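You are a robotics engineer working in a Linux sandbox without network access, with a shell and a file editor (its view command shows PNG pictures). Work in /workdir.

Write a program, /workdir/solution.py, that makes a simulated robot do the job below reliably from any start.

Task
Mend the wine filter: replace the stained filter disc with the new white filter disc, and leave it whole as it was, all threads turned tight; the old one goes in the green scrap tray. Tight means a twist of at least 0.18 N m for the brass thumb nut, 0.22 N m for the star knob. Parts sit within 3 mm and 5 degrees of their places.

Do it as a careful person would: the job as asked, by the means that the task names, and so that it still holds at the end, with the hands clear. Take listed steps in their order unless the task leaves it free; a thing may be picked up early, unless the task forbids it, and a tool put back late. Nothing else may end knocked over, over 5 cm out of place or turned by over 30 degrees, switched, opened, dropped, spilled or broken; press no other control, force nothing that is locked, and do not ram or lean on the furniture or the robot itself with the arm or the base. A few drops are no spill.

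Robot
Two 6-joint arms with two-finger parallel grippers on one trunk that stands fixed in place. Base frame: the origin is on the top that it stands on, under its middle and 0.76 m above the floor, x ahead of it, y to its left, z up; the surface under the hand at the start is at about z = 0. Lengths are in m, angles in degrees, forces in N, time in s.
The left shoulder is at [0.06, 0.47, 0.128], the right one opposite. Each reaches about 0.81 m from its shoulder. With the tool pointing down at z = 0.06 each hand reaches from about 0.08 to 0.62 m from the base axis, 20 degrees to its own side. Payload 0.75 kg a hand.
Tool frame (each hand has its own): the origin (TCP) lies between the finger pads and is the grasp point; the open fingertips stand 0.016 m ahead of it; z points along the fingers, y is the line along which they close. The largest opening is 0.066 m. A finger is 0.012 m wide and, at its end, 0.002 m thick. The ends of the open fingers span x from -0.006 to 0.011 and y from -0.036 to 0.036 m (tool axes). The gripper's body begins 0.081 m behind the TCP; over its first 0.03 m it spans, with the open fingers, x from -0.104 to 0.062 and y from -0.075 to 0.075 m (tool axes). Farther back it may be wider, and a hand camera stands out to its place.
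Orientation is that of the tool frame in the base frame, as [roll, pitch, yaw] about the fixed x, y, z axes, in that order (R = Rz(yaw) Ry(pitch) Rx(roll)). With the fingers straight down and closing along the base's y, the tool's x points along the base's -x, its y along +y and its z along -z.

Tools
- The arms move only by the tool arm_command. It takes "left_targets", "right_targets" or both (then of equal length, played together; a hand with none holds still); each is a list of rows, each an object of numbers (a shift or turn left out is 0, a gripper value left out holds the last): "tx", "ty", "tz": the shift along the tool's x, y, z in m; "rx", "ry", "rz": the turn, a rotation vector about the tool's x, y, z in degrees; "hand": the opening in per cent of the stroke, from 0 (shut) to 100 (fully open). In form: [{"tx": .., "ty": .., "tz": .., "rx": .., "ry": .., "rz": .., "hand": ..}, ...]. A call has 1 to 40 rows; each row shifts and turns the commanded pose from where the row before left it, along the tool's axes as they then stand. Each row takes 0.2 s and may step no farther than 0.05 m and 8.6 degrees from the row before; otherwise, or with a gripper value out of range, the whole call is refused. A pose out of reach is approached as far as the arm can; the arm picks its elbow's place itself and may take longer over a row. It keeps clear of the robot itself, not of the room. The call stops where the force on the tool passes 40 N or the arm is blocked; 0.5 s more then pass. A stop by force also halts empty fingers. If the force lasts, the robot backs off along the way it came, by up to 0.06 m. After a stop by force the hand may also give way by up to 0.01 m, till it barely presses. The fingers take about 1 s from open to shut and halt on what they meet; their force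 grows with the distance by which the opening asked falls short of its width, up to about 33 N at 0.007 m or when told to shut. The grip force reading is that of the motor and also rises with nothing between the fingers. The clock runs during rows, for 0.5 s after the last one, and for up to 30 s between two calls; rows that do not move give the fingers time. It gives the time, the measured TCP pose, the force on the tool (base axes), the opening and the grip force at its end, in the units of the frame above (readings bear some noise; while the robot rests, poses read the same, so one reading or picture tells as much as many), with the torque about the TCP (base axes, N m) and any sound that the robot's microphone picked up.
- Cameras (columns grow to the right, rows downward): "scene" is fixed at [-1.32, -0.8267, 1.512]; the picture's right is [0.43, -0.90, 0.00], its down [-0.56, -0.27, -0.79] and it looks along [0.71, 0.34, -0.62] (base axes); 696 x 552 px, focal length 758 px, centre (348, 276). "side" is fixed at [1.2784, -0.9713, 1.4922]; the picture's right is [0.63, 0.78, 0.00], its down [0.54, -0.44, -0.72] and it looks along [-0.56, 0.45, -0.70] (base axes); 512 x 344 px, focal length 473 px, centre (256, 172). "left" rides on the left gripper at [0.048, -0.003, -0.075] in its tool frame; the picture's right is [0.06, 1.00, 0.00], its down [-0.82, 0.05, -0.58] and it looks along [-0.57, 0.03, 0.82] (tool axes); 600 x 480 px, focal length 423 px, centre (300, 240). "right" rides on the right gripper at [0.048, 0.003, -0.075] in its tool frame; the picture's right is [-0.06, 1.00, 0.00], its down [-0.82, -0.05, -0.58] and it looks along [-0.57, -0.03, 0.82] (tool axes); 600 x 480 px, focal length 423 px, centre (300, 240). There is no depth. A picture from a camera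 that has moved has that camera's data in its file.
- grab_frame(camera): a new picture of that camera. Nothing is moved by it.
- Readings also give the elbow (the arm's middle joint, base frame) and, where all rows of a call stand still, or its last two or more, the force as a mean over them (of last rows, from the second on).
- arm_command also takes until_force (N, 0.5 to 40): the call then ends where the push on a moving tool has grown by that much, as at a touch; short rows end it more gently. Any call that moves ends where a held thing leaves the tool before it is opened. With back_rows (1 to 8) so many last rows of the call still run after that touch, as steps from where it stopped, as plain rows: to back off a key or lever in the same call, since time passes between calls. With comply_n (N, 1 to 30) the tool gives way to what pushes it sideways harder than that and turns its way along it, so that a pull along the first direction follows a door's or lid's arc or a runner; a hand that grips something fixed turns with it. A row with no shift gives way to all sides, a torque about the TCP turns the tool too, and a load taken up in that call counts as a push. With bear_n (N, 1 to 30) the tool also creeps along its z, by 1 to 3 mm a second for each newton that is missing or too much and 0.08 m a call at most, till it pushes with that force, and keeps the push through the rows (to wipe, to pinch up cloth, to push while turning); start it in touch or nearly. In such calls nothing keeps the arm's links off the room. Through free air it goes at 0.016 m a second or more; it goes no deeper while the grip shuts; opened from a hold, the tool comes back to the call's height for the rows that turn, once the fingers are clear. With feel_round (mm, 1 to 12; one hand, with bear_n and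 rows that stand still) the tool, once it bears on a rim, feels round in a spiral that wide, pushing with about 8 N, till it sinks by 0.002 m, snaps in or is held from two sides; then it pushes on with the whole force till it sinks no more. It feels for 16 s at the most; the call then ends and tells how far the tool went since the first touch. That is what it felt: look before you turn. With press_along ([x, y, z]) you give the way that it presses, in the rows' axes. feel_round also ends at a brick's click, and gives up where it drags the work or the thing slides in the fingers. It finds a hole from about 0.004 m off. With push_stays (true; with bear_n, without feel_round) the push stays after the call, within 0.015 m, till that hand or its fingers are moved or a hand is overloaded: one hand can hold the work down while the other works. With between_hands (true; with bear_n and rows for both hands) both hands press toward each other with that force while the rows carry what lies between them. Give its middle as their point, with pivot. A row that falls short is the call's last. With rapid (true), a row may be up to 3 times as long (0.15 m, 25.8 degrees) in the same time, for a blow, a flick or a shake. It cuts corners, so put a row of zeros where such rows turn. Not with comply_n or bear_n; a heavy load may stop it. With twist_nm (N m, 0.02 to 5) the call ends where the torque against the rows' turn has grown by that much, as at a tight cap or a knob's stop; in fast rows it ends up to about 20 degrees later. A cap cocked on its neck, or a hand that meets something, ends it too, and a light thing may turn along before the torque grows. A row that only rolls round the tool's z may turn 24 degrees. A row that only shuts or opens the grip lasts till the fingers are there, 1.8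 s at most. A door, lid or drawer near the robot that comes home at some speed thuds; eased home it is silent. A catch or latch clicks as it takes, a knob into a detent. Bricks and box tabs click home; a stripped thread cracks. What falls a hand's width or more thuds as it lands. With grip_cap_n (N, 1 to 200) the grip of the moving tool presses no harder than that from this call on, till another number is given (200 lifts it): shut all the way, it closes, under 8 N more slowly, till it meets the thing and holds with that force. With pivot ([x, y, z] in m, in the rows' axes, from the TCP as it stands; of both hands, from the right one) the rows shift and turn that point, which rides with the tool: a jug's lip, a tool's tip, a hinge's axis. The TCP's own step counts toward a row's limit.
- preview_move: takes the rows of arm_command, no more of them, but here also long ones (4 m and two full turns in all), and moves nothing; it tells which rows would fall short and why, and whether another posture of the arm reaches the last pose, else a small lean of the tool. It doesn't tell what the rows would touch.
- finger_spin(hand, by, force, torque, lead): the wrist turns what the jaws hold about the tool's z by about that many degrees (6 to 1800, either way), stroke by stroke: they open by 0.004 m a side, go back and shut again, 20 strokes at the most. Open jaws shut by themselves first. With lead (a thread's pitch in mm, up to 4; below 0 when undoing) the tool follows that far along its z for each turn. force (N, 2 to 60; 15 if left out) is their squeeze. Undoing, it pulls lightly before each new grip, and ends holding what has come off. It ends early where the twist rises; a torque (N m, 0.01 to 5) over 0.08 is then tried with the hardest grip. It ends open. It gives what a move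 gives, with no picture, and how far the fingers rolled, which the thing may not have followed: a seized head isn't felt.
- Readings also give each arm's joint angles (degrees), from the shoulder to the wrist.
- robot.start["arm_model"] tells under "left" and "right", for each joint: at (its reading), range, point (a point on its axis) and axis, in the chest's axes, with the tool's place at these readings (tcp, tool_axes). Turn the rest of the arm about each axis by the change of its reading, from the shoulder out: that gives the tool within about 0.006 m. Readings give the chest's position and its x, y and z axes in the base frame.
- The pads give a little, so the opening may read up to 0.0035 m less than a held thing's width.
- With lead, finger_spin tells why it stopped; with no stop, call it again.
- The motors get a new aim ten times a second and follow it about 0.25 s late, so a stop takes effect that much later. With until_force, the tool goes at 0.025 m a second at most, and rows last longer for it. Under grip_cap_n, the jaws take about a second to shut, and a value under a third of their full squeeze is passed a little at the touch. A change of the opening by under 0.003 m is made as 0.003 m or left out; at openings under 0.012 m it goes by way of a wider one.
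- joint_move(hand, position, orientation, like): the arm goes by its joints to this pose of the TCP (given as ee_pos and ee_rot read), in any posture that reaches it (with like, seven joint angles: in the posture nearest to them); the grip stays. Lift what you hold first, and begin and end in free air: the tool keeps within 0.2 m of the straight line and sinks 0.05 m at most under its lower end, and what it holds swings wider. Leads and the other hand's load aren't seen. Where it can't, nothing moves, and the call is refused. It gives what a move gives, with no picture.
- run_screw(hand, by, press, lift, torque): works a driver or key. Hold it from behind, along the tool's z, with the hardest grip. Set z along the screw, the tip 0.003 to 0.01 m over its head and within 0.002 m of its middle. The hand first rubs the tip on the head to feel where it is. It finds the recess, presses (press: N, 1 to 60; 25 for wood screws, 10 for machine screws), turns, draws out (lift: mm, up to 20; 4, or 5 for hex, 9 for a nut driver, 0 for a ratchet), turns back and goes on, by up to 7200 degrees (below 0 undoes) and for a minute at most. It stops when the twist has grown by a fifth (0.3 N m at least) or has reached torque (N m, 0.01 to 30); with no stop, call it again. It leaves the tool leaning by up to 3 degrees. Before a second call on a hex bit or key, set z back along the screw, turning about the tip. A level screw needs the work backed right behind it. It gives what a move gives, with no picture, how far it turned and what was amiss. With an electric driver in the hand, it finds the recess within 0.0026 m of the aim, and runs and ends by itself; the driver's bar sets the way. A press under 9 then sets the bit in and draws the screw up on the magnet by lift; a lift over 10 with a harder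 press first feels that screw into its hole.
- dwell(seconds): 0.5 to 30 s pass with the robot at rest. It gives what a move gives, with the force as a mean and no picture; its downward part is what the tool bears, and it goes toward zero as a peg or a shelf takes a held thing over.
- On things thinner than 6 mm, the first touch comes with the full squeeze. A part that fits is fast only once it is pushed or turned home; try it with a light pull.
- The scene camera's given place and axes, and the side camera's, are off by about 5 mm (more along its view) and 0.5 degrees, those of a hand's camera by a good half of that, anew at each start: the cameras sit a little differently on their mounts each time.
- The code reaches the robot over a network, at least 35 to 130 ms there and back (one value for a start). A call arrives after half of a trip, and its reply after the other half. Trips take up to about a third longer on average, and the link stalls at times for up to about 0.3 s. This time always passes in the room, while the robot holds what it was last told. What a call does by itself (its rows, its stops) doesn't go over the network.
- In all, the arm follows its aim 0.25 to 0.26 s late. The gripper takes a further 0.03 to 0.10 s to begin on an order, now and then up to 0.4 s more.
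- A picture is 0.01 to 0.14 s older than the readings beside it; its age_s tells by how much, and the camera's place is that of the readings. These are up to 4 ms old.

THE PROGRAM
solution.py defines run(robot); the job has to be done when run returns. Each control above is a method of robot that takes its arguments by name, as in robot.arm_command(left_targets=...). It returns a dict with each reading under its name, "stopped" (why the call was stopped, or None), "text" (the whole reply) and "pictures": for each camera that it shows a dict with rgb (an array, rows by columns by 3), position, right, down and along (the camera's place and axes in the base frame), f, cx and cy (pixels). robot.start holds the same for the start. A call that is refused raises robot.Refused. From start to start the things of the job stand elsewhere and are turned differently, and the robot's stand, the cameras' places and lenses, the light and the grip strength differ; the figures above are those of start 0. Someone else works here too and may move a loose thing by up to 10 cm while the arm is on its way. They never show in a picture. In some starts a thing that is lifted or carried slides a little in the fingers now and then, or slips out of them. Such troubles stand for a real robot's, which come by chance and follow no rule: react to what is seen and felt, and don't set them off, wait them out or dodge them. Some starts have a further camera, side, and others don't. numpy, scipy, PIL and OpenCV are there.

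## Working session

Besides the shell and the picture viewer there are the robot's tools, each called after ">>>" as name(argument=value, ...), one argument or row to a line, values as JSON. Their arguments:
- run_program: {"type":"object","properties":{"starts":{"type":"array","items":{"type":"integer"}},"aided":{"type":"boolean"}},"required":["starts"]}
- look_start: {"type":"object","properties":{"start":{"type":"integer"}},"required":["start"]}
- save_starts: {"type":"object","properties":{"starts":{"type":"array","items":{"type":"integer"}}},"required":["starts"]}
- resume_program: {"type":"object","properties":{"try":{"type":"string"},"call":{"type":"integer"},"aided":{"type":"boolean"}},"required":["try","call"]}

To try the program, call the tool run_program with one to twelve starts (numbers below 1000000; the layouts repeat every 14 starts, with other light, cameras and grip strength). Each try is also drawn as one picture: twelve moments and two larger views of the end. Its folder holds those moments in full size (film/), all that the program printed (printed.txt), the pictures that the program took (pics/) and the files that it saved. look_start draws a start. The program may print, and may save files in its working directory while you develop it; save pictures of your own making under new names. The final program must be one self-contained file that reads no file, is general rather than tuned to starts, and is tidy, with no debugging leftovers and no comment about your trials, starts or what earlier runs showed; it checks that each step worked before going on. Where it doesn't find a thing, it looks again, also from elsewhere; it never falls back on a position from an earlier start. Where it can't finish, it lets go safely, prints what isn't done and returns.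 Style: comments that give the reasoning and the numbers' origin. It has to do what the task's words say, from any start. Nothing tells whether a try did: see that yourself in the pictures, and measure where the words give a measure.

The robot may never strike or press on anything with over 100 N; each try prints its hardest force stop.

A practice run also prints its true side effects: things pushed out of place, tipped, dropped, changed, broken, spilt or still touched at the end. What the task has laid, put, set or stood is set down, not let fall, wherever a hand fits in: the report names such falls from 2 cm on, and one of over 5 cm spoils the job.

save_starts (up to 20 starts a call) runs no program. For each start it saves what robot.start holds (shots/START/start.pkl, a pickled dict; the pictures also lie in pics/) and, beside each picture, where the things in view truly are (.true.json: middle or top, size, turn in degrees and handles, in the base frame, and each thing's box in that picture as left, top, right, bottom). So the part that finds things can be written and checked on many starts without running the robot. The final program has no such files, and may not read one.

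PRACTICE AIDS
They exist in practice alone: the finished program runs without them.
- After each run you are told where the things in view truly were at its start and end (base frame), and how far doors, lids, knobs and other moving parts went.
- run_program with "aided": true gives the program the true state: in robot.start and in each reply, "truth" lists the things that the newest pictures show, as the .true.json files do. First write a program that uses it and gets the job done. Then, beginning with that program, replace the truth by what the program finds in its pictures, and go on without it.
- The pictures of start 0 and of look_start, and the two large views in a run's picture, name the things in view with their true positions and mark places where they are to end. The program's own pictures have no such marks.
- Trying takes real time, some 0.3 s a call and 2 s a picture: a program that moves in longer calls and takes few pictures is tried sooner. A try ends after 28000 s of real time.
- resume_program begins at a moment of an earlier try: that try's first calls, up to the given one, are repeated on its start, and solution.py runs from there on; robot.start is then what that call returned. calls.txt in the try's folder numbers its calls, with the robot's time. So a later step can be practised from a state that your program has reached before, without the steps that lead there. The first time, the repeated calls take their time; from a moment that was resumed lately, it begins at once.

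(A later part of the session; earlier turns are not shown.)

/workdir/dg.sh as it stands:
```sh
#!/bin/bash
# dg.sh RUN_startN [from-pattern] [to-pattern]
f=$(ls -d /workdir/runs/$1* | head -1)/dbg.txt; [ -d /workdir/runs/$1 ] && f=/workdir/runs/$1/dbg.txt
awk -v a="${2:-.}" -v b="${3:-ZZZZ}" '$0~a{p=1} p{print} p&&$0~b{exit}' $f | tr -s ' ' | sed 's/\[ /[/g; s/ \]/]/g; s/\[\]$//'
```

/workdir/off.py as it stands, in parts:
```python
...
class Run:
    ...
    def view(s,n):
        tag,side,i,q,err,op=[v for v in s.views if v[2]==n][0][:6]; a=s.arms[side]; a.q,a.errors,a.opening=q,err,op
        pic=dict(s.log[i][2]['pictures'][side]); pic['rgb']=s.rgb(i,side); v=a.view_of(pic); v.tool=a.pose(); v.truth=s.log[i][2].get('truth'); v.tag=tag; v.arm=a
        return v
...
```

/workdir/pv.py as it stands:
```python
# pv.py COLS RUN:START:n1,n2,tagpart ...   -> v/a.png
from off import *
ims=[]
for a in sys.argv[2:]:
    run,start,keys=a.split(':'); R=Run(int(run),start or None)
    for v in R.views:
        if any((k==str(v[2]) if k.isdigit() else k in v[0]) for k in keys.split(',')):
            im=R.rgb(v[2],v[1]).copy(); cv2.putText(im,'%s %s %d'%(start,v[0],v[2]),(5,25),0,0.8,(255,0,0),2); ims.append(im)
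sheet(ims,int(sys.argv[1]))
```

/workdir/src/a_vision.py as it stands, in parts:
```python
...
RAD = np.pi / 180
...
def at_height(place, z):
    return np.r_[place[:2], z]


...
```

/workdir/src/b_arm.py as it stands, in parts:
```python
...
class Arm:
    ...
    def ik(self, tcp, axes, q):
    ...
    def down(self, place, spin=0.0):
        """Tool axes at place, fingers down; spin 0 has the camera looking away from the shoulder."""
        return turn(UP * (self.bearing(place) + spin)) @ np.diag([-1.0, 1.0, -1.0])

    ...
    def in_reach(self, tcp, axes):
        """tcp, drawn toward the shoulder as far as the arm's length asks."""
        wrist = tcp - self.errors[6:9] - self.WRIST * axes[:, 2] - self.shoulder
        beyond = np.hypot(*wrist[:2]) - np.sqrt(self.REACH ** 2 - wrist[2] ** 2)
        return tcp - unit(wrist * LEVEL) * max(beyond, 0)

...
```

>>> run_program(
  starts=[0,1,2,3,4,5,6,7,8,9,10,12],
  aided=true,
)

```text
start 0: the program ran to its end; ended at 910 s after 658 calls; force stops 0; side effects: none; picture: runs/026_start0/film.png
truly, at the start (base frame, m): white filter disc middle [0.145, 0.043, 0.048], turned -90.0 degrees; white filter disc middle [0.17, 0.258, 0.028], turned -90.0 degrees; filter dome middle [0.145, 0.043, 0.078], turned -90.0 degrees; brass thumb nut middle [0.145, 0.043, 0.097], turned -90.0 degrees; star knob middle [0.145, 0.043, 0.14], turned -90.0 degrees; stained filter disc middle [0.145, 0.043, 0.076], turned -90.0 degrees; green scrap tray top [0.22, -0.211, 0.004], turned -92.0 degrees; wine filter leaflet middle [0.45, -0.38, 0.133], turned -88.0 degrees; glass middle [0.465, 0.227, 0.045], turned -171.0 degrees; disc board middle [0.17, 0.258, 0.015], turned -90.0 degrees; water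 carafe middle [0.51, 0.328, 0.105], turned 180.0 degrees; wine filter base middle [0.145, 0.043, 0.067], turned -90.0 degrees; scrap tray middle [0.22, -0.211, 0.014], turned -92.0 degrees; orange middle [0.42, 0.513, 0.038], turned -177.0 degrees; fruit bowl middle [0.455, 0.503, 0.036], turned -180.0 degrees; apple middle [0.492, 0.504, 0.037], turned -179.0 degrees
truly, at the end (base frame, m): white filter disc middle [0.143, 0.044, 0.048], turned -92.0 degrees; white filter disc middle [0.143, 0.044, 0.076], turned -107.0 degrees; filter dome middle [0.144, 0.044, 0.078], turned -91.0 degrees; brass thumb nut middle [0.144, 0.045, 0.097], turned 17.0 degrees; star knob middle [0.144, 0.045, 0.146], turned 74.0 degrees; stained filter disc middle [0.219, -0.208, 0.018], turned -112.0 degrees; green scrap tray top [0.22, -0.211, 0.004], turned -92.0 degrees; wine filter base middle [0.144, 0.045, 0.067], turned -92.0 degrees; disc board middle [0.17, 0.259, 0.015], turned -90.0 degrees; wine filter leaflet middle [0.45, -0.38, 0.133], turned -88.0 degrees; scrap tray middle [0.22, -0.211, 0.014], turned -92.0 degrees; glass middle [0.465, 0.227, 0.045], turned -171.0 degrees
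Not finished: the star knob can't be gripped again

start 1: the program ran to its end; ended at 465 s after 349 calls; force stops 0; side effects: filter disc old was dropped, not set down; picture: runs/026_start1/film.png
truly, at the start (base frame, m): white filter disc middle [0.245, -0.007, 0.048], turned -90.0 degrees; white filter disc middle [0.27, 0.208, 0.028], turned -90.0 degrees; filter dome middle [0.245, -0.007, 0.078], turned -90.0 degrees; brass thumb nut middle [0.245, -0.007, 0.097], turned -90.0 degrees; star knob middle [0.245, -0.007, 0.14], turned -90.0 degrees; stained filter disc middle [0.245, -0.007, 0.076], turned -90.0 degrees; green scrap tray top [0.314, -0.229, 0.004], turned -102.0 degrees; wine filter base middle [0.245, -0.007, 0.067], turned -90.0 degrees; disc board middle [0.27, 0.208, 0.015], turned -90.0 degrees; scrap tray middle [0.314, -0.229, 0.014], turned -102.0 degrees; glass middle [0.603, 0.15, 0.045], turned -170.0 degrees; water carafe middle [0.61, 0.278, 0.105], turned 180.0 degrees
truly, at the end (base frame, m): white filter disc middle [0.245, -0.007, 0.048], turned -90.0 degrees; white filter disc middle [0.27, 0.208, 0.028], turned -90.0 degrees; filter dome middle [0.094, 0.177, 0.048], turned -104.0 degrees; brass thumb nut middle [0.414, 0.28, 0.008], turned 80.0 degrees; star knob middle [0.427, 0.17, 0.014], turned 69.0 degrees; stained filter disc middle [0.291, -0.103, 0.032], turned -136.0 degrees; green scrap tray top [0.314, -0.231, 0.004], turned -101.0 degrees; wine filter base middle [0.245, -0.007, 0.067], turned -90.0 degrees; scrap tray middle [0.314, -0.231, 0.014], turned -101.0 degrees; disc board middle [0.27, 0.208, 0.015], turned -90.0 degrees; orange middle [0.52, 0.463, 0.038], turned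 -178.0 degrees; wine filter leaflet middle [0.54, -0.415, 0.133], turned -89.0 degrees; fruit bowl middle [0.555, 0.453, 0.036], turned 180.0 degrees; apple middle [0.592, 0.454, 0.037], turned -179.0 degrees; glass middle [0.603, 0.15, 0.045], turned -170.0 degrees; water carafe middle [0.61, 0.278, 0.105], turned 180.0 degrees
Not finished: the stained disc slipped from the fingers

start 2: the program ran to its end; ended at 574 s after 436 calls; force stops 0; side effects: none; picture: runs/026_start2/film.png
truly, at the start (base frame, m): white filter disc middle [0.245, -0.007, 0.048], turned -90.0 degrees; white filter disc middle [0.27, 0.208, 0.028], turned -90.0 degrees; filter dome middle [0.245, -0.007, 0.078], turned -90.0 degrees; brass thumb nut middle [0.245, -0.007, 0.097], turned -90.0 degrees; star knob middle [0.245, -0.007, 0.14], turned -90.0 degrees; stained filter disc middle [0.245, -0.007, 0.076], turned -90.0 degrees; green scrap tray top [0.302, -0.224, 0.004], turned -81.0 degrees; wine filter base middle [0.245, -0.007, 0.067], turned -90.0 degrees; scrap tray middle [0.302, -0.224, 0.014], turned -81.0 degrees; disc board middle [0.27, 0.208, 0.015], turned -90.0 degrees; glass middle [0.598, 0.129, 0.045], turned 169.0 degrees; water carafe middle [0.61, 0.278, 0.105], turned 180.0 degrees
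truly, at the end (base frame, m): white filter disc middle [0.245, -0.007, 0.048], turned -90.0 degrees; white filter disc middle [0.244, -0.007, 0.076], turned -110.0 degrees; filter dome middle [0.092, 0.175, 0.048], turned -101.0 degrees; brass thumb nut middle [0.4, 0.28, 0.008], turned 83.0 degrees; star knob middle [0.426, 0.172, 0.014], turned 69.0 degrees; stained filter disc middle [0.304, -0.22, 0.018], turned -112.0 degrees; green scrap tray top [0.302, -0.224, 0.004], turned -81.0 degrees; water carafe middle [0.61, 0.278, 0.105], turned 180.0 degrees; disc board middle [0.271, 0.207, 0.015], turned -90.0 degrees; orange middle [0.503, 0.466, 0.038], turned -177.0 degrees; fruit bowl middle [0.539, 0.456, 0.036], turned -180.0 degrees; apple middle [0.576, 0.458, 0.037], turned -179.0 degrees; glass middle [0.598, 0.129, 0.045], turned 169.0 degrees; wine filter leaflet middle [0.549, -0.402, 0.133], turned -94.0 degrees; wine filter base middle [0.245, -0.006, 0.067], turned -90.0 degrees; scrap tray middle [0.302, -0.224, 0.014], turned -81.0 degrees
Not finished: the thumb nut slipped from the fingers

start 3: the program ran to its end; ended at 1000 s after 759 calls; force stops 0; side effects: none; picture: runs/026_start3/film.png
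truly, at the start (base frame, m): white filter disc middle [0.245, -0.007, 0.048], turned -90.0 degrees; white filter disc middle [0.27, 0.208, 0.028], turned -90.0 degrees; filter dome middle [0.245, -0.007, 0.078], turned -90.0 degrees; brass thumb nut middle [0.245, -0.007, 0.097], turned -90.0 degrees; star knob middle [0.245, -0.007, 0.14], turned -90.0 degrees; stained filter disc middle [0.245, -0.007, 0.076], turned -90.0 degrees; green scrap tray top [0.27, -0.274, 0.004], turned -91.0 degrees; wine filter base middle [0.245, -0.007, 0.067], turned -90.0 degrees; scrap tray middle [0.27, -0.274, 0.014], turned -91.0 degrees; disc board middle [0.27, 0.208, 0.015], turned -90.0 degrees; wine filter leaflet middle [0.553, -0.396, 0.133], turned -90.0 degrees; glass middle [0.584, 0.134, 0.045], turned -176.0 degrees; water carafe middle [0.61, 0.278, 0.105], turned 180.0 degrees
truly, at the end (base frame, m): white filter disc middle [0.244, -0.006, 0.048], turned -91.0 degrees; white filter disc middle [0.246, -0.007, 0.076], turned -109.0 degrees; filter dome middle [0.245, -0.007, 0.078], turned -89.0 degrees; brass thumb nut middle [0.245, -0.007, 0.097], turned 36.0 degrees; star knob middle [0.245, -0.007, 0.139], turned 19.0 degrees; stained filter disc middle [0.273, -0.267, 0.018], turned -116.0 degrees; green scrap tray top [0.27, -0.274, 0.004], turned -92.0 degrees; scrap tray middle [0.27, -0.274, 0.014], turned -92.0 degrees; wine filter leaflet middle [0.553, -0.396, 0.133], turned -90.0 degrees; orange middle [0.52, 0.463, 0.038], turned -177.0 degrees; disc board middle [0.266, 0.209, 0.015], turned -90.0 degrees; fruit bowl middle [0.555, 0.453, 0.036], turned -180.0 degrees; apple middle [0.592, 0.454, 0.037], turned -179.0 degrees; water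 carafe middle [0.61, 0.278, 0.105], turned 180.0 degrees

start 4: the program ran to its end; ended at 233 s after 169 calls; force stops 0; side effects: none; picture: runs/026_start4/film.png
truly, at the start (base frame, m): white filter disc middle [0.245, -0.007, 0.048], turned -90.0 degrees; white filter disc middle [0.27, 0.208, 0.028], turned -90.0 degrees; filter dome middle [0.245, -0.007, 0.078], turned -90.0 degrees; brass thumb nut middle [0.245, -0.007, 0.097], turned -90.0 degrees; star knob middle [0.245, -0.007, 0.14], turned -90.0 degrees; stained filter disc middle [0.245, -0.007, 0.076], turned -90.0 degrees; green scrap tray top [0.313, -0.248, 0.004], turned -80.0 degrees; wine filter base middle [0.245, -0.007, 0.067], turned -90.0 degrees; disc board middle [0.27, 0.208, 0.015], turned -90.0 degrees; scrap tray middle [0.313, -0.248, 0.014], turned -80.0 degrees; glass middle [0.597, 0.13, 0.045], turned 156.0 degrees; water carafe middle [0.61, 0.278, 0.105], turned 180.0 degrees
truly, at the end (base frame, m): white filter disc middle [0.245, -0.007, 0.048], turned -90.0 degrees; white filter disc middle [0.27, 0.208, 0.028], turned -90.0 degrees; filter dome middle [0.241, -0.008, 0.083], turned -84.0 degrees; brass thumb nut middle [0.245, -0.007, 0.097], turned -90.0 degrees; star knob middle [0.425, 0.174, 0.014], turned 70.0 degrees; stained filter disc middle [0.245, -0.007, 0.076], turned -90.0 degrees; green scrap tray top [0.313, -0.248, 0.004], turned -80.0 degrees; wine filter base middle [0.245, -0.007, 0.067], turned -90.0 degrees; disc board middle [0.27, 0.208, 0.015], turned -90.0 degrees; scrap tray middle [0.313, -0.248, 0.014], turned -80.0 degrees; wine filter leaflet middle [0.552, -0.424, 0.133], turned -90.0 degrees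; glass middle [0.597, 0.13, 0.045], turned 156.0 degrees
Not finished: the dome slipped from the fingers

start 5: the program ran to its end; ended at 473 s after 330 calls; force stops 0; side effects: none; picture: runs/026_start5/film.png
truly, at the start (base frame, m): white filter disc middle [0.245, -0.007, 0.048], turned -90.0 degrees; white filter disc middle [0.27, 0.208, 0.028], turned -90.0 degrees; filter dome middle [0.245, -0.007, 0.078], turned -90.0 degrees; brass thumb nut middle [0.245, -0.007, 0.097], turned -90.0 degrees; star knob middle [0.245, -0.007, 0.14], turned -90.0 degrees; stained filter disc middle [0.245, -0.007, 0.076], turned -90.0 degrees; green scrap tray top [0.296, -0.219, 0.004], turned -93.0 degrees; wine filter base middle [0.245, -0.007, 0.067], turned -90.0 degrees; disc board middle [0.27, 0.208, 0.015], turned -90.0 degrees; scrap tray middle [0.296, -0.219, 0.014], turned -93.0 degrees; glass middle [0.591, 0.125, 0.045], turned -175.0 degrees; water carafe middle [0.61, 0.278, 0.105], turned 180.0 degrees
truly, at the end (base frame, m): white filter disc middle [0.245, -0.007, 0.048], turned -90.0 degrees; white filter disc middle [0.27, 0.208, 0.028], turned -90.0 degrees; filter dome middle [0.092, 0.175, 0.048], turned -104.0 degrees; brass thumb nut middle [0.414, 0.282, 0.008], turned 82.0 degrees; star knob middle [0.426, 0.173, 0.014], turned 69.0 degrees; stained filter disc middle [0.245, -0.007, 0.076], turned -90.0 degrees; green scrap tray top [0.296, -0.219, 0.004], turned -93.0 degrees; wine filter base middle [0.245, -0.007, 0.067], turned -90.0 degrees; scrap tray middle [0.296, -0.219, 0.014], turned -93.0 degrees; disc board middle [0.27, 0.208, 0.015], turned -90.0 degrees; glass middle [0.591,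 0.125, 0.045], turned -175.0 degrees; orange middle [0.52, 0.463, 0.038], turned -178.0 degrees; fruit bowl middle [0.555, 0.453, 0.036], turned 180.0 degrees; apple middle [0.592, 0.454, 0.037], turned -179.0 degrees; water carafe middle [0.61, 0.278, 0.105], turned 180.0 degrees
Not finished: a pose is out of the right arm's reach

start 6: the program ran to its end; ended at 1018 s after 781 calls; force stops 0; side effects: none; picture: runs/026_start6/film.png
truly, at the start (base frame, m): white filter disc middle [0.145, 0.043, 0.048], turned -90.0 degrees; white filter disc middle [0.17, 0.258, 0.028], turned -90.0 degrees; filter dome middle [0.145, 0.043, 0.078], turned -90.0 degrees; brass thumb nut middle [0.145, 0.043, 0.097], turned -90.0 degrees; star knob middle [0.145, 0.043, 0.14], turned -90.0 degrees; stained filter disc middle [0.145, 0.043, 0.076], turned -90.0 degrees; green scrap tray top [0.223, -0.19, 0.004], turned -76.0 degrees; disc board middle [0.17, 0.258, 0.015], turned -90.0 degrees; scrap tray middle [0.223, -0.19, 0.014], turned -76.0 degrees; glass middle [0.492, 0.22, 0.045], turned -159.0 degrees; water carafe middle [0.51, 0.328, 0.105], turned 180.0 degrees; wine filter base middle [0.145, 0.043, 0.067], turned -90.0 degrees; wine filter leaflet middle [0.454, -0.379, 0.133], turned -88.0 degrees; orange middle [0.42, 0.513, 0.038], turned -178.0 degrees; fruit bowl middle [0.455, 0.503, 0.036], turned 180.0 degrees; apple middle [0.492, 0.504, 0.037], turned -179.0 degrees
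truly, at the end (base frame, m): white filter disc middle [0.145, 0.043, 0.048], turned -91.0 degrees; white filter disc middle [0.144, 0.043, 0.076], turned -108.0 degrees; filter dome middle [0.145, 0.043, 0.078], turned -93.0 degrees; brass thumb nut middle [0.145, 0.044, 0.097], turned 16.0 degrees; star knob middle [0.145, 0.044, 0.139], turned 15.0 degrees; stained filter disc middle [0.225, -0.181, 0.018], turned -110.0 degrees; green scrap tray top [0.224, -0.19, 0.004], turned -76.0 degrees; wine filter leaflet middle [0.454, -0.379, 0.133], turned -88.0 degrees; orange middle [0.42, 0.513, 0.038], turned -178.0 degrees; water carafe middle [0.51, 0.328, 0.105], turned 180.0 degrees; fruit bowl middle [0.455, 0.503, 0.036], turned 180.0 degrees; apple middle [0.492, 0.504, 0.037], turned -179.0 degrees; disc board middle [0.169, 0.259, 0.015], turned -90.0 degrees; scrap tray middle [0.224, -0.19, 0.014], turned -76.0 degrees; glass middle [0.492, 0.22, 0.045], turned -159.0 degrees

start 7: the program ran to its end; ended at 1030 s after 789 calls; force stops 0; side effects: none; picture: runs/026_start7/film.png
truly, at the start (base frame, m): white filter disc middle [0.245, -0.007, 0.048], turned -90.0 degrees; white filter disc middle [0.27, 0.208, 0.028], turned -90.0 degrees; filter dome middle [0.245, -0.007, 0.078], turned -90.0 degrees; brass thumb nut middle [0.245, -0.007, 0.097], turned -90.0 degrees; star knob middle [0.245, -0.007, 0.14], turned -90.0 degrees; stained filter disc middle [0.245, -0.007, 0.076], turned -90.0 degrees; green scrap tray top [0.302, -0.233, 0.004], turned -84.0 degrees; wine filter base middle [0.245, -0.007, 0.067], turned -90.0 degrees; disc board middle [0.27, 0.208, 0.015], turned -90.0 degrees; scrap tray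 middle [0.302, -0.233, 0.014], turned -84.0 degrees; glass middle [0.584, 0.127, 0.045], turned -154.0 degrees; water carafe middle [0.61, 0.278, 0.105], turned 180.0 degrees
truly, at the end (base frame, m): white filter disc middle [0.245, -0.007, 0.048], turned -91.0 degrees; white filter disc middle [0.245, -0.006, 0.076], turned -110.0 degrees; filter dome middle [0.246, -0.007, 0.078], turned -89.0 degrees; brass thumb nut middle [0.245, -0.007, 0.097], turned 26.0 degrees; star knob middle [0.245, -0.007, 0.139], turned 21.0 degrees; stained filter disc middle [0.305, -0.228, 0.018], turned -114.0 degrees; green scrap tray top [0.303, -0.233, 0.004], turned -84.0 degrees; wine filter leaflet middle [0.551, -0.404, 0.133], turned -91.0 degrees; scrap tray middle [0.303, -0.233, 0.014], turned -84.0 degrees; orange middle [0.52, 0.463, 0.038], turned -177.0 degrees; disc board middle [0.27, 0.209, 0.015], turned -90.0 degrees; fruit bowl middle [0.555, 0.453, 0.036], turned -180.0 degrees; apple middle [0.592, 0.454, 0.037], turned -179.0 degrees; water carafe middle [0.61, 0.278, 0.105], turned 180.0 degrees

start 8: the program ran to its end; ended at 470 s after 322 calls; force stops 0; side effects: none; picture: runs/026_start8/film.png
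truly, at the start (base frame, m): white filter disc middle [0.245, -0.007, 0.048], turned -90.0 degrees; white filter disc middle [0.27, 0.208, 0.028], turned -90.0 degrees; filter dome middle [0.245, -0.007, 0.078], turned -90.0 degrees; brass thumb nut middle [0.245, -0.007, 0.097], turned -90.0 degrees; star knob middle [0.245, -0.007, 0.14], turned -90.0 degrees; stained filter disc middle [0.245, -0.007, 0.076], turned -90.0 degrees; green scrap tray top [0.304, -0.252, 0.004], turned -75.0 degrees; wine filter base middle [0.245, -0.007, 0.067], turned -90.0 degrees; disc board middle [0.27, 0.208, 0.015], turned -90.0 degrees; scrap tray middle [0.304, -0.252, 0.014], turned -75.0 degrees; glass middle [0.601, 0.156, 0.045], turned -169.0 degrees; water carafe middle [0.61, 0.278, 0.105], turned 180.0 degrees
truly, at the end (base frame, m): white filter disc middle [0.245, -0.007, 0.048], turned -90.0 degrees; white filter disc middle [0.27, 0.208, 0.028], turned -90.0 degrees; filter dome middle [0.092, 0.174, 0.048], turned -105.0 degrees; brass thumb nut middle [0.413, 0.282, 0.008], turned 81.0 degrees; star knob middle [0.426, 0.174, 0.014], turned 69.0 degrees; stained filter disc middle [0.245, -0.007, 0.076], turned -90.0 degrees; green scrap tray top [0.304, -0.252, 0.004], turned -75.0 degrees; wine filter base middle [0.245, -0.007, 0.067], turned -90.0 degrees; scrap tray middle [0.304, -0.252, 0.014], turned -75.0 degrees; disc board middle [0.27, 0.208, 0.015], turned -90.0 degrees; orange middle [0.52, 0.463, 0.038], turned -177.0 degrees; glass middle [0.601, 0.156, 0.045], turned -169.0 degrees; fruit bowl middle [0.555, 0.453, 0.036], turned -180.0 degrees; apple middle [0.592, 0.454, 0.037], turned -179.0 degrees; water carafe middle [0.61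, 0.278, 0.105], turned 180.0 degrees
Not finished: a pose is out of the right arm's reach

start 9: the program ran to its end; ended at 1012 s after 755 calls; force stops 0; side effects: none; picture: runs/026_start9/film.png
truly, at the start (base frame, m): white filter disc middle [0.145, 0.043, 0.048], turned -90.0 degrees; white filter disc middle [0.17, 0.258, 0.028], turned -90.0 degrees; filter dome middle [0.145, 0.043, 0.078], turned -90.0 degrees; brass thumb nut middle [0.145, 0.043, 0.097], turned -90.0 degrees; star knob middle [0.145, 0.043, 0.14], turned -90.0 degrees; stained filter disc middle [0.145, 0.043, 0.076], turned -90.0 degrees; green scrap tray top [0.213, -0.173, 0.004], turned -95.0 degrees; wine filter leaflet middle [0.451, -0.391, 0.133], turned -91.0 degrees; disc board middle [0.17, 0.258, 0.015], turned -90.0 degrees; water carafe middle [0.51, 0.328, 0.105], turned 180.0 degrees; glass middle [0.494, 0.215, 0.045], turned 159.0 degrees; wine filter base middle [0.145, 0.043, 0.067], turned -90.0 degrees; orange middle [0.42, 0.513, 0.038], turned -177.0 degrees; fruit bowl middle [0.455, 0.503, 0.036], turned -180.0 degrees; scrap tray middle [0.213, -0.173, 0.014], turned -95.0 degrees; apple middle [0.492, 0.504, 0.037], turned -179.0 degrees
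truly, at the end (base frame, m): white filter disc middle [0.145, 0.043, 0.048], turned -90.0 degrees; white filter disc middle [0.145, 0.042, 0.076], turned -108.0 degrees; filter dome middle [0.145, 0.043, 0.078], turned -92.0 degrees; brass thumb nut middle [0.145, 0.043, 0.097], turned 17.0 degrees; star knob middle [0.145, 0.043, 0.139], turned 13.0 degrees; stained filter disc middle [0.214, -0.166, 0.018], turned -105.0 degrees; green scrap tray top [0.214, -0.173, 0.004], turned -95.0 degrees; wine filter leaflet middle [0.451, -0.391, 0.133], turned -91.0 degrees; orange middle [0.42, 0.513, 0.038], turned -177.0 degrees; fruit bowl middle [0.455, 0.503, 0.036], turned -180.0 degrees; water carafe middle [0.51, 0.328, 0.105], turned 180.0 degrees; apple middle [0.492, 0.504, 0.037], turned -179.0 degrees; disc board middle [0.171, 0.254, 0.015], turned -90.0 degrees; scrap tray middle [0.214, -0.173, 0.014], turned -95.0 degrees; glass middle [0.494, 0.215, 0.045], turned 159.0 degrees

start 10: the program ran to its end; ended at 982 s after 719 calls; force stops 0; side effects: none; picture: runs/026_start10/film.png
truly, at the start (base frame, m): white filter disc middle [0.245, 0.043, 0.048], turned -90.0 degrees; white filter disc middle [0.27, 0.258, 0.028], turned -90.0 degrees; filter dome middle [0.245, 0.043, 0.078], turned -90.0 degrees; star knob middle [0.245, 0.043, 0.14], turned -90.0 degrees; stained filter disc middle [0.245, 0.043, 0.076], turned -90.0 degrees; green scrap tray top [0.29, -0.198, 0.004], turned -85.0 degrees; wine filter base middle [0.245, 0.043, 0.067], turned -90.0 degrees; scrap tray middle [0.29, -0.198, 0.014], turned -85.0 degrees; disc board middle [0.27, 0.258, 0.015], turned -90.0 degrees; glass middle [0.572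, 0.172, 0.045], turned -166.0 degrees
truly, at the end (base frame, m): white filter disc middle [0.245, 0.043, 0.048], turned -90.0 degrees; white filter disc middle [0.245, 0.043, 0.076], turned -112.0 degrees; filter dome middle [0.246, 0.044, 0.078], turned -89.0 degrees; star knob middle [0.245, 0.043, 0.139], turned 22.0 degrees; stained filter disc middle [0.295, -0.19, 0.018], turned -111.0 degrees; green scrap tray top [0.29, -0.198, 0.004], turned -85.0 degrees; wine filter leaflet middle [0.545, -0.399, 0.133], turned -88.0 degrees; disc board middle [0.269, 0.259, 0.015], turned -90.0 degrees; orange middle [0.52, 0.513, 0.038], turned -177.0 degrees; scrap tray middle [0.29, -0.198, 0.014], turned -85.0 degrees; fruit bowl middle [0.555, 0.503, 0.036], turned -180.0 degrees; water carafe middle [0.61, 0.328, 0.105], turned 180.0 degrees; apple middle [0.592, 0.504, 0.037], turned -179.0 degrees

start 12: the program ran to its end; ended at 433 s after 317 calls; force stops 0; side effects: none; picture: runs/026_start12/film.png
truly, at the start (base frame, m): white filter disc middle [0.195, -0.007, 0.048], turned -90.0 degrees; white filter disc middle [0.22, 0.208, 0.028], turned -90.0 degrees; filter dome middle [0.195, -0.007, 0.078], turned -90.0 degrees; star knob middle [0.195, -0.007, 0.14], turned -90.0 degrees; stained filter disc middle [0.195, -0.007, 0.076], turned -90.0 degrees; green scrap tray top [0.25, -0.226, 0.004], turned -83.0 degrees; wine filter base middle [0.195, -0.007, 0.067], turned -90.0 degrees; scrap tray middle [0.25, -0.226, 0.014], turned -83.0 degrees; disc board middle [0.22, 0.208, 0.015], turned -90.0 degrees; glass middle [0.564, 0.172, 0.045], turned -177.0 degrees; water carafe middle [0.56, 0.278, 0.105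], turned 180.0 degrees; wine filter leaflet middle [0.503, -0.405, 0.133], turned -89.0 degrees
truly, at the end (base frame, m): white filter disc middle [0.195, -0.007, 0.048], turned -90.0 degrees; white filter disc middle [0.22, 0.208, 0.028], turned -90.0 degrees; filter dome middle [0.382, 0.123, 0.048], turned -63.0 degrees; brass thumb nut middle [0.364, 0.282, 0.008], turned 78.0 degrees; star knob middle [0.068, 0.173, 0.014], turned 21.0 degrees; stained filter disc middle [0.195, -0.007, 0.076], turned -90.0 degrees; green scrap tray top [0.25, -0.226, 0.004], turned -83.0 degrees; wine filter base middle [0.195, -0.007, 0.067], turned -90.0 degrees; scrap tray middle [0.25, -0.226, 0.014], turned -83.0 degrees; disc board middle [0.22, 0.208, 0.015], turned -90.0 degrees; orange middle [0.47, 0.463, 0.038], turned -178.0 degrees; fruit bowl middle [0.505, 0.453, 0.036], turned 180.0 degrees; apple middle [0.542, 0.454, 0.037], turned -179.0 degrees; glass middle [0.564, 0.172, 0.045], turned -177.0 degrees; water carafe middle [0.56, 0.278, 0.105], turned 180.0 degrees
Not finished: a pose is out of the right arm's reach
```

```bash
cd /workdir; for s in 5 8 12; do echo == $s; ./dg.sh 026_start$s 'PUT thumb' | grep -v nudge | tail -7 | cut -c1-200; done; echo == 0; ./dg.sh 026_start0 'FIT star' | cut -c1-200 | head -70
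```

```text
== 5
326 468 cal [250.6 -7.4 86.8] 1.1 [-0.3 0.2 -0.2 0.9 -2.1 1.7]
327 470 r move [321.6 -44.2 210.] miss [0.4 0.2 0.8] [-0.3 0.1 0.]
328 470 # calibrate stained disc 
328 470 find stained disc [250.3 -8.6 86.8] d [-0.3 -1.2 0.] share 0.69 [-0.2 0.4]
328 470 cal [250.1 -7.8 86.6] 1.3 [-0.3 -0.1 0.5 1. -2.5 1.8]
328 470 FAILED a pose is out of the right arm's reach
329 473 # end 
== 8
318 464 cal [246.4 -11. 91.4] 0.9 [1.2 0.5 -0.2 -3.2 -1.8 0.8]
319 466 r move [317.6 -47.4 210.] miss [1.9 0.7 -0.3] [0.2 0.1 -0.4]
320 466 # calibrate stained disc 
320 466 find stained disc [245.7 -11.5 91.1] d [-0.7 -0.5 -0.3] share 0.81 [-0.1 -0.2]
320 466 cal [246.3 -11.4 90.8] 1.0 [1.1 0.4 0.3 -3.2 -2.2 0.9]
320 466 FAILED a pose is out of the right arm's reach
321 469 # end 
== 12
313 427 cal [195.8 -8. 88.1] 3.7 [1. 0.8 -1. -2.4 -1.4 -2.9]
314 430 r move [270.3 -37.2 210.] miss [-0.1 -0.3 0.3] [-0.2 0.2 0.]
315 430 # calibrate stained disc 
315 430 find stained disc [194.9 -9.2 87.2] d [-0.9 -1.2 -0.9] share 0.63 [-0. 0.4]
315 430 cal [195.4 -8.9 87.9] 3.6 [1. 0.3 -0. -2.3 -2. -2.8]
315 430 FAILED a pose is out of the right arm's reach
316 433 # end 
== 0
625 867 FIT star knob
626 871 l move [138.9 44.7 169.9] miss [3.3 0.2 -4.9] [0.6 0.3 -0.5]
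627 871 # in_hand star knob knob (147, 45, 160) t1 y31.0
627 871 find star knob [141.2 43. 178.5] d [-1.4 -2.2 6.6] share 0.28 [-1.1 0.1]
628 872 nudge [138.5 44.4 161.] [0.9 -1.6 -1.2] [0. 0.1 -0.]
629 873 nudge [138.5 44.4 155.8] [0.5 -0.5 -0.9] [0. 0.1 -0.1]
630 874 nudge [138.5 44.4 150.9] [0.2 0.2 1.4] [0.1 0. -0.1]
631 876 nudge [138.5 44.4 149.] [0.2 0.3 3.2] [-0.2 0. 0.1]
632 877 nudge [138.5 44.4 149.] [0.2 0.3 3.2] [-0.4 -0.1 0.2]
633 878 nudge [138.5 44.4 149.] [0.2 0.3 3.2] [-0.3 -0.1 0.2]
634 879 nudge [138.5 44.4 149.] [0.3 0.3 3.1] [-0.3 -0.1 0.2]
634 879 blocked at [138.8 44.7 152.1]
635 880 nudge [138.8 44.7 147.1] [-0.1 -0. 5.] [-0.6 -0.1 0.4]
636 881 nudge [138.7 44.7 147.1] [0. -0. 5.] [-0.6 -0.2 0.4]
636 881 blocked at [138.7 44.7 152.1]
637 881 # in_hand star knob knob (144, 45, 147) t0 y32.0
637 881 find star knob [136.2 43.2 158.8] d [-2.9 -1.9 -0.2] share 0.21 [0. 0.5]
637 881 fitted star knob [0.2 0.4 -1.4]
639 888 roll -317 q6 -164.6 lead 0.09 [138.9 44.8 149.3] T 0.17 0.037
640 890 nudge [138.9 44.8 153.3] [0. -0.1 -4.] [-0.1 0. -0.]
641 891 nudge [138.9 44.7 153.3] [0. 0.1 -4.] [0.1 0.1 -0.]
641 891 blocked at [138.9 44.8 149.3]
644 897 roll 329 q6 164.3 lead 1.08 [136.9 44.5 148.5] T -0.1 0.066
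645 898 nudge [138.9 44.7 163.3] [-2. 0.4 -3.1] [0.3 0. -0.1]
646 898 # seize star knob knob (144, 45, 146) t0 y74.0
646 898 find star knob [138.5 43.4 157.1] d [-0.4 -1.3 -2.2] share 0.21 [0. 0.]
649 902 roll 1 q6 165.0 lead 0.65 [136.9 44.9 159.6] T -0.08 0.066
650 903 nudge [138.9 44.7 163.3] [-1.4 -0. -0.8] [0.2 -0.3 -0.]
651 903 # seize star knob 
651 903 find star knob [138.5 42.9 159.7] d [-0.4 -1.8 0.3] share 0.22 [0. 0.]
654 906 roll 0 q6 165.2 lead 0.43 [137.5 43.9 162.5] T 0.01 0.066
655 907 nudge [138.9 44.7 163.3] [0.1 -0.3 2.2] [-0.3 -0.4 0.]
656 907 # seize star knob 
656 907 find star knob [138.8 44.8 159.2] d [-0.1 0.1 -0.1] share 0.48 [-0. 0.]
656 907 FAILED the star knob can't be gripped again
657 910 # end 
```

```bash
cd /workdir; for s in 1 2 4; do echo == $s; ./dg.sh 026_start$s | tail -14 | cut -c1-260; done; for s in 0 1 2 3 4 5 6 7 8 9 10 12; do echo -n "$s: "; ./dg.sh 026_start$s | grep ' held ' | sed 's/.*held \([a-z]*\).*slid \[[^ ]* [^ ]* \([^ ]*\)\].*/\1 \2/' | tr '\n' ';'; echo; done
```

```text
== 1
337 451 ready [0. -0.3 0.]
338 452 grip 0.0286 [246.4 -9.9 95.]
339 454 nudge [246.4 -9.9 107.] [-0.6 -0.1 -1.7] [-0.3 0.3 -0.1]
340 454 nudge [245.8 -10. 117.3] [0.2 -0.5 -0.8] [-0.1 0.1 -0.]
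341 455 nudge [245.9 -10.5 128.5] [0.1 0.2 -0.2] [-0.1 0.2 -0.1]
342 456 nudge [246. -10.3 140.3] [0.2 -0.4 -0.3] [-0.1 0.2 -0.]
343 457 nudge [246.1 -10.8 152.] [-0.4 -0.8 -0.1] [0. 0.2 -0.1]
344 458 nudge [245.8 -10.9 159.6] [0.7 -0.2 -1.2] [0.2 -0.1 -0.]
345 459 nudge [246.5 -10.9 159.6] [-0. -0. -1.1] [0.2 -0.1 -0.]
346 460 nudge [246.5 -10.9 159.6] [0. -0. -0.2] [0.1 -0.1 -0.]
346 460 PUT stained disc [318.2 -228. 3.6]
347 462 EVENT ['stopped in row 7 (right hand): the held thing left the tool; the commanded pose is now the measured one']
347 462 FAILED the stained disc slipped from the fingers
348 465 # end stained (291, -103, 32) t28 y-136.0; scrap tray (314, -231, 14) t0 y-101.0
== 2
425 561 find thumb nut [416.1 284.7 15.4] d [0.6 -0.2 1.1] share 0.67 [-0. 0.]
426 562 nudge [416.1 284.7 27.3] [-0.7 -0.1 -0.4] [0. -0.1 0.]
427 563 nudge [416.1 284.7 22.9] [-0.5 -0.3 -0.] [0. -0.1 -0.]
428 564 nudge [416.1 284.7 18.8] [-1.6 0.7 -1.4] [0.2 0.4 -0.]
429 565 nudge [416.1 284.7 18.2] [0.5 -0.6 4.8] [-0.2 -0.4 0.1]
430 566 nudge [416.1 284.7 18.2] [0.6 -0.1 -0.6] [-0.2 -0.3 0.1]
430 566 ready [0.5 -0.4 0.6]
431 568 grip 0.0287 [414.8 283.5 17.2]
432 568 nudge [414.8 283.5 24.2] [-1.3 1.3 1.9] [0.1 -0.2 0.1]
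433 569 nudge [413.8 284.5 29.2] [-1.4 0.9 0.5] [0.1 -0. 0.1]
433 569 FIT thumb nut
434 572 EVENT ['stopped in row 6 (left hand): the held thing left the tool; the commanded pose is now the measured one']
434 572 FAILED the thumb nut slipped from the fingers
435 574 # end nut (400, 280, 8) t0 y83.0
== 4
159 221 # seize dome 
159 221 find dome [240.4 -8.1 127.] d [0.1 0.3 -0.3] share 0.93 [0. -0.]
160 222 nudge [240.4 -8.1 140.5] [0.3 -0.2 1.3] [-0.2 0. -0.2]
161 223 nudge [240.4 -8.1 137.7] [-0.1 0.8 -4.] [0.1 0. -0.2]
162 224 nudge [240.4 -8.1 131.3] [0. 0.4 -0.3] [-0.1 -0. -0.2]
162 224 ready [0.4 0.2 0.3]
163 225 grip 0.0346 [240.5 -7.6 131.]
164 226 nudge [240.5 -7.6 143.] [-0.6 0.9 -1.1] [0.5 0.2 -0.]
165 227 nudge [239.9 -6.7 153.9] [0.1 -0.3 -0.6] [0.3 0.1 0.]
166 228 nudge [240. -6.9 161.2] [-0.4 0.1 -0.7] [0.4 0.1 -0.]
166 228 PUT dome [87.2 174.4 1.2]
167 230 EVENT ['stopped in row 4 (left hand): the held thing left the tool; the commanded pose is now the measured one']
167 230 FAILED the dome slipped from the fingers
168 232 # end dome (241, -8, 83) t5 y-84.0
0: star -0.1;dome -0.6;thumb 0.6;stained 0.1;new 0.4;new -0.;thumb -1.2;thumb 0.;dome -0.4;
1: star -0.5;dome -0.4;thumb -2.1;347 462 EVENT ['stopped in row 7 (right hand): the held thing left the tool; the commanded pose is now the measured one'];
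2: star -0.6;dome -1.3;thumb 0.2;stained -1.4;new -0.5;new -0.1;434 572 EVENT ['stopped in row 6 (left hand): the held thing left the tool; the commanded pose is now the measured one'];
3: star 1.6;dome -0.3;thumb -0.5;stained -0.7;new 0.6;new -0.1;thumb -2.8;thumb -1.;dome 0.1;dome -0.1;
4: star -0.6;167 230 EVENT ['stopped in row 4 (left hand): the held thing left the tool; the commanded pose is now the measured one'];
5: star -0.7;dome 0.7;thumb 1.3;
6: star 0.3;dome -0.1;thumb 0.3;stained -0.2;new 0.3;new -0.1;thumb -1.1;thumb 0.1;dome -1.2;dome 1.;star -0.8;
7: star 1.6;dome -1.1;thumb -1.5;stained 0.7;new 0.1;new -0.1;thumb -1.;thumb -1.4;dome -0.6;dome -0.1;
8: star -0.7;dome 0.3;thumb 0.4;
9: star -2.4;dome -0.2;thumb 0.4;stained 0.3;new -0.;new -0.;thumb -1.8;thumb -0.1;dome -1.5;dome 0.1;
10: star -1.7;dome -1.5;thumb -0.9;stained -0.2;new -0.5;new -0.1;thumb -1.4;thumb -0.1;dome -0.;dome 0.;star -0.4;star -0.1;
12: star -0.7;dome 1.8;thumb -0.8;
```

```bash
cd /workdir
python3 pv.py 3 26:0:627,637,646,656 26:3:hover\ star; for s in 0 3 6 7 9 10; do ./dg.sh 026_start$s 'PICK star' | grep 'find star' | sed 's/.*share \([0-9.]*\).*/\1/' | tr '\n' ' '; echo; done
python3 - <<'E'
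import sys; sys.path.insert(0,'/workdir')
from off import *
R=Run(26,5); v=R.view(328); a=v.arm
print(a.q/RAD, a.shoulder, a.limits/RAD)
for z in (0.22,0.25,0.28,0.32):
    p=a.in_reach(at_height(a.tcp,z),a.axes); q=a.ik(p-a.errors[6:9],a.axes,a.q+a.errors[:6]); print(z,p,None if q is None else q/RAD)
print(np.linalg.norm(a.joint_points[2]-a.joint_points[1]),np.linalg.norm(a.joint_points[4]-a.joint_points[2]),np.linalg.norm(a.model_tcp-a.joint_points[4]),a.joint_points)
E
```

```text
0.85 0.78 0.73 0.68 0.68 0.67 0.62 0.66 0.79 0.83 0.75 0.28 0.21 0.21 0.22 0.48 
0.93 0.85 0.83 0.81 0.80 0.84 0.83 0.86 0.88 0.76 0.82 0.46 0.46 0.67 0.68 0.66 0.63 0.73 0.62 0.93 
0.90 0.81 0.83 0.85 0.82 0.75 0.85 0.75 0.88 0.85 0.76 0.52 0.29 0.66 0.74 0.76 0.74 0.83 0.79 0.95 
0.92 0.82 0.82 0.83 0.83 0.87 0.80 0.84 0.86 0.84 0.82 0.48 0.48 0.66 0.64 0.75 0.72 0.64 0.69 0.70 0.88 
0.90 0.75 0.82 0.75 0.81 0.80 0.80 0.77 0.76 0.83 0.78 0.48 0.24 0.61 0.61 0.61 0.57 0.53 0.70 0.92 
0.93 0.81 0.77 0.81 0.78 0.85 0.78 0.85 0.85 0.90 0.92 0.57 0.57 0.80 0.87 0.80 0.87 0.81 0.85 0.97 Traceback (most recent call last):
  File "/workdir/pv.py", line 8, in <module>
    im=R.rgb(v[2],v[1]).copy(); cv2.putText(im,'%s %s %d'%(start,v[0],v[2]),(5,25),0,0.8,(255,0,0),2); ims.append(im)
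       ~~~~~^^^^^^^^^^^
  File "/workdir/off.py", line 11, in rgb
    def rgb(s,n,side): return np.array(Image.open('%s/pics/%03d_%s.png'%(s.dir,n+1,side)).convert('RGB'))
                                       ~~~~~~~~~~^^^^^^^^^^^^^^^^^^^^^^^^^^^^^^^^^^^^^^^^
    fp = builtins.open(filename, "rb")
FileNotFoundError: [Errno 2] No such file or directory: '/workdir/runs/026_start0/pics/628_left.png'
Traceback (most recent call last):
  File "<stdin>", line 3, in <module>
  File "/workdir/off.py", line 14, in view
    pic=dict(s.log[i][2]['pictures'][side]); pic['rgb']=s.rgb(i,side); v=a.view_of(pic); v.tool=a.pose(); v.truth=s.log[i][2].get('truth'); v.tag=tag; v.arm=a
                                                        ~~~~~^^^^^^^^
  File "/workdir/off.py", line 11, in rgb
    def rgb(s,n,side): return np.array(Image.open('%s/pics/%03d_%s.png'%(s.dir,n+1,side)).convert('RGB'))
                                       ~~~~~~~~~~^^^^^^^^^^^^^^^^^^^^^^^^^^^^^^^^^^^^^^^^
FileNotFoundError: [Errno 2] No such file or directory: '/workdir/runs/026_start5/pics/329_right.png'
```

View /workdir/v/a.png

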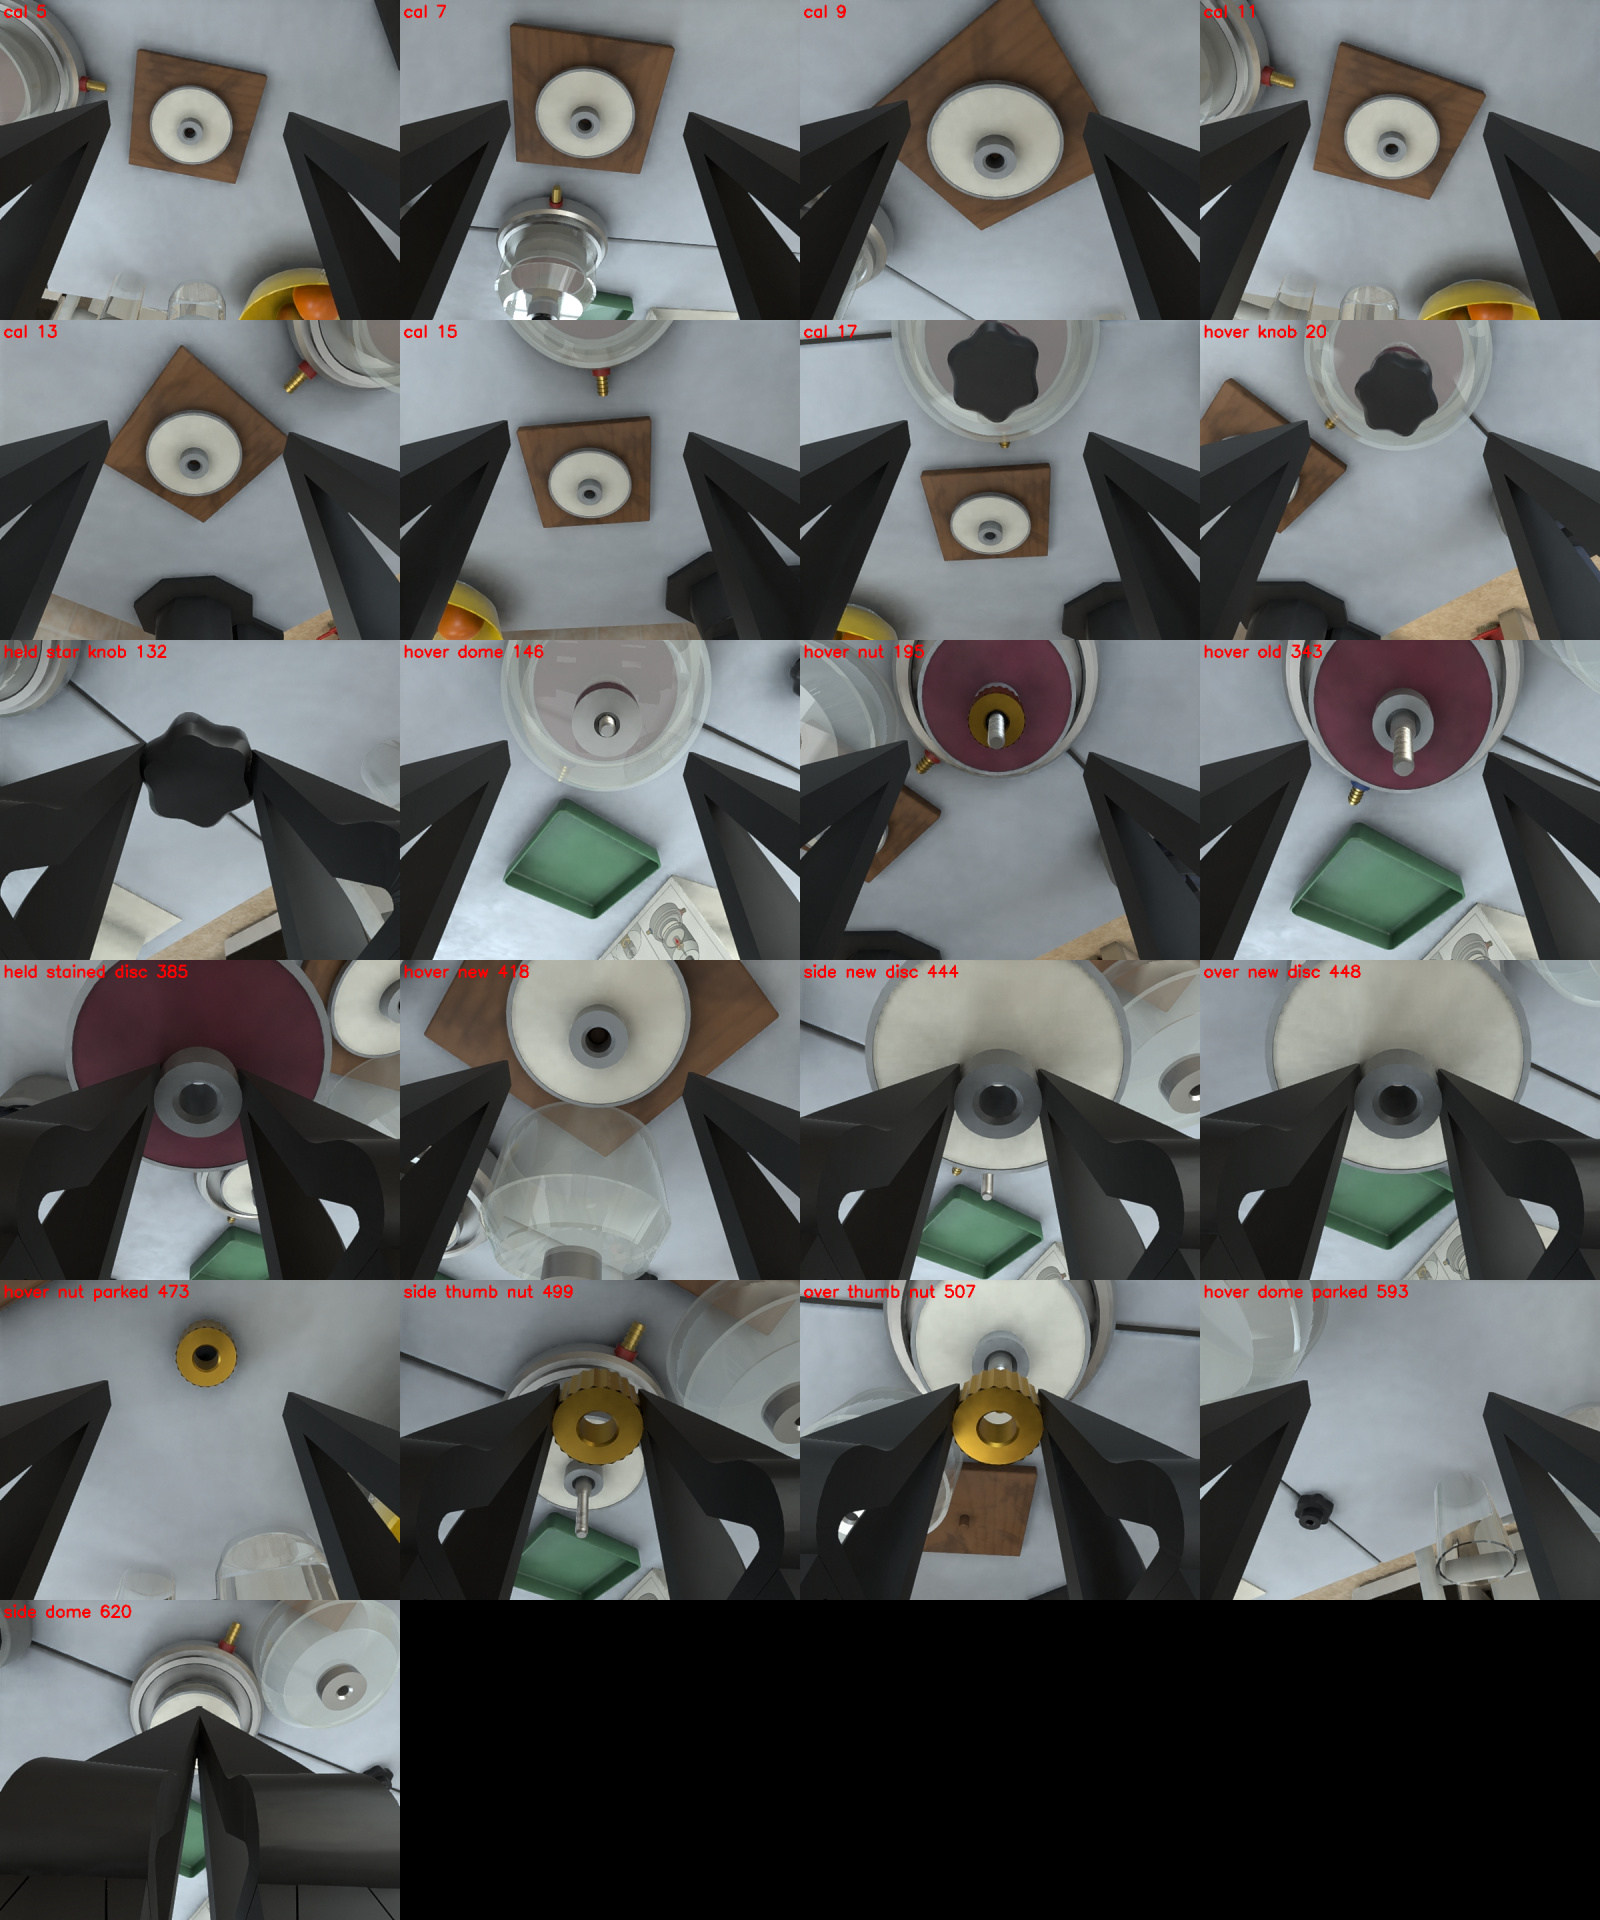

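```bash
cd /workdir; ls runs/026_start0/pics | head -20; ls runs/026_start0/pics | wc -l; ls runs/026_start0/ runs/026_start5/pics | head -30; ls runs/025_start3/pics | wc -l; df -h /workdir | tail -1; nproc
```

```text
000_left.json
000_left.png
000_right.json
000_right.png
000_scene.json
000_scene.png
000_side.json
000_side.png
008_left.json
008_left.png
012_left.json
012_left.png
015_left.json
015_left.png
019_left.json
019_left.png
024_left.json
024_left.png
028_left.json
028_left.png
162
runs/026_start0/:
calls.txt
dbg.txt
film
film.png
log.pkl
pics
printed.txt
solution.py
views.pkl

runs/026_start5/pics:
000_left.json
000_left.png
000_right.json
000_right.png
000_scene.json
000_scene.png
000_side.json
000_side.png
010_left.json
010_left.png
014_left.json
014_left.png
018_left.json
018_left.png
022_left.json
022_left.png
026_left.json
026_left.png
142
/dev/vda        252G  2.8G   79G   4% /
2
```

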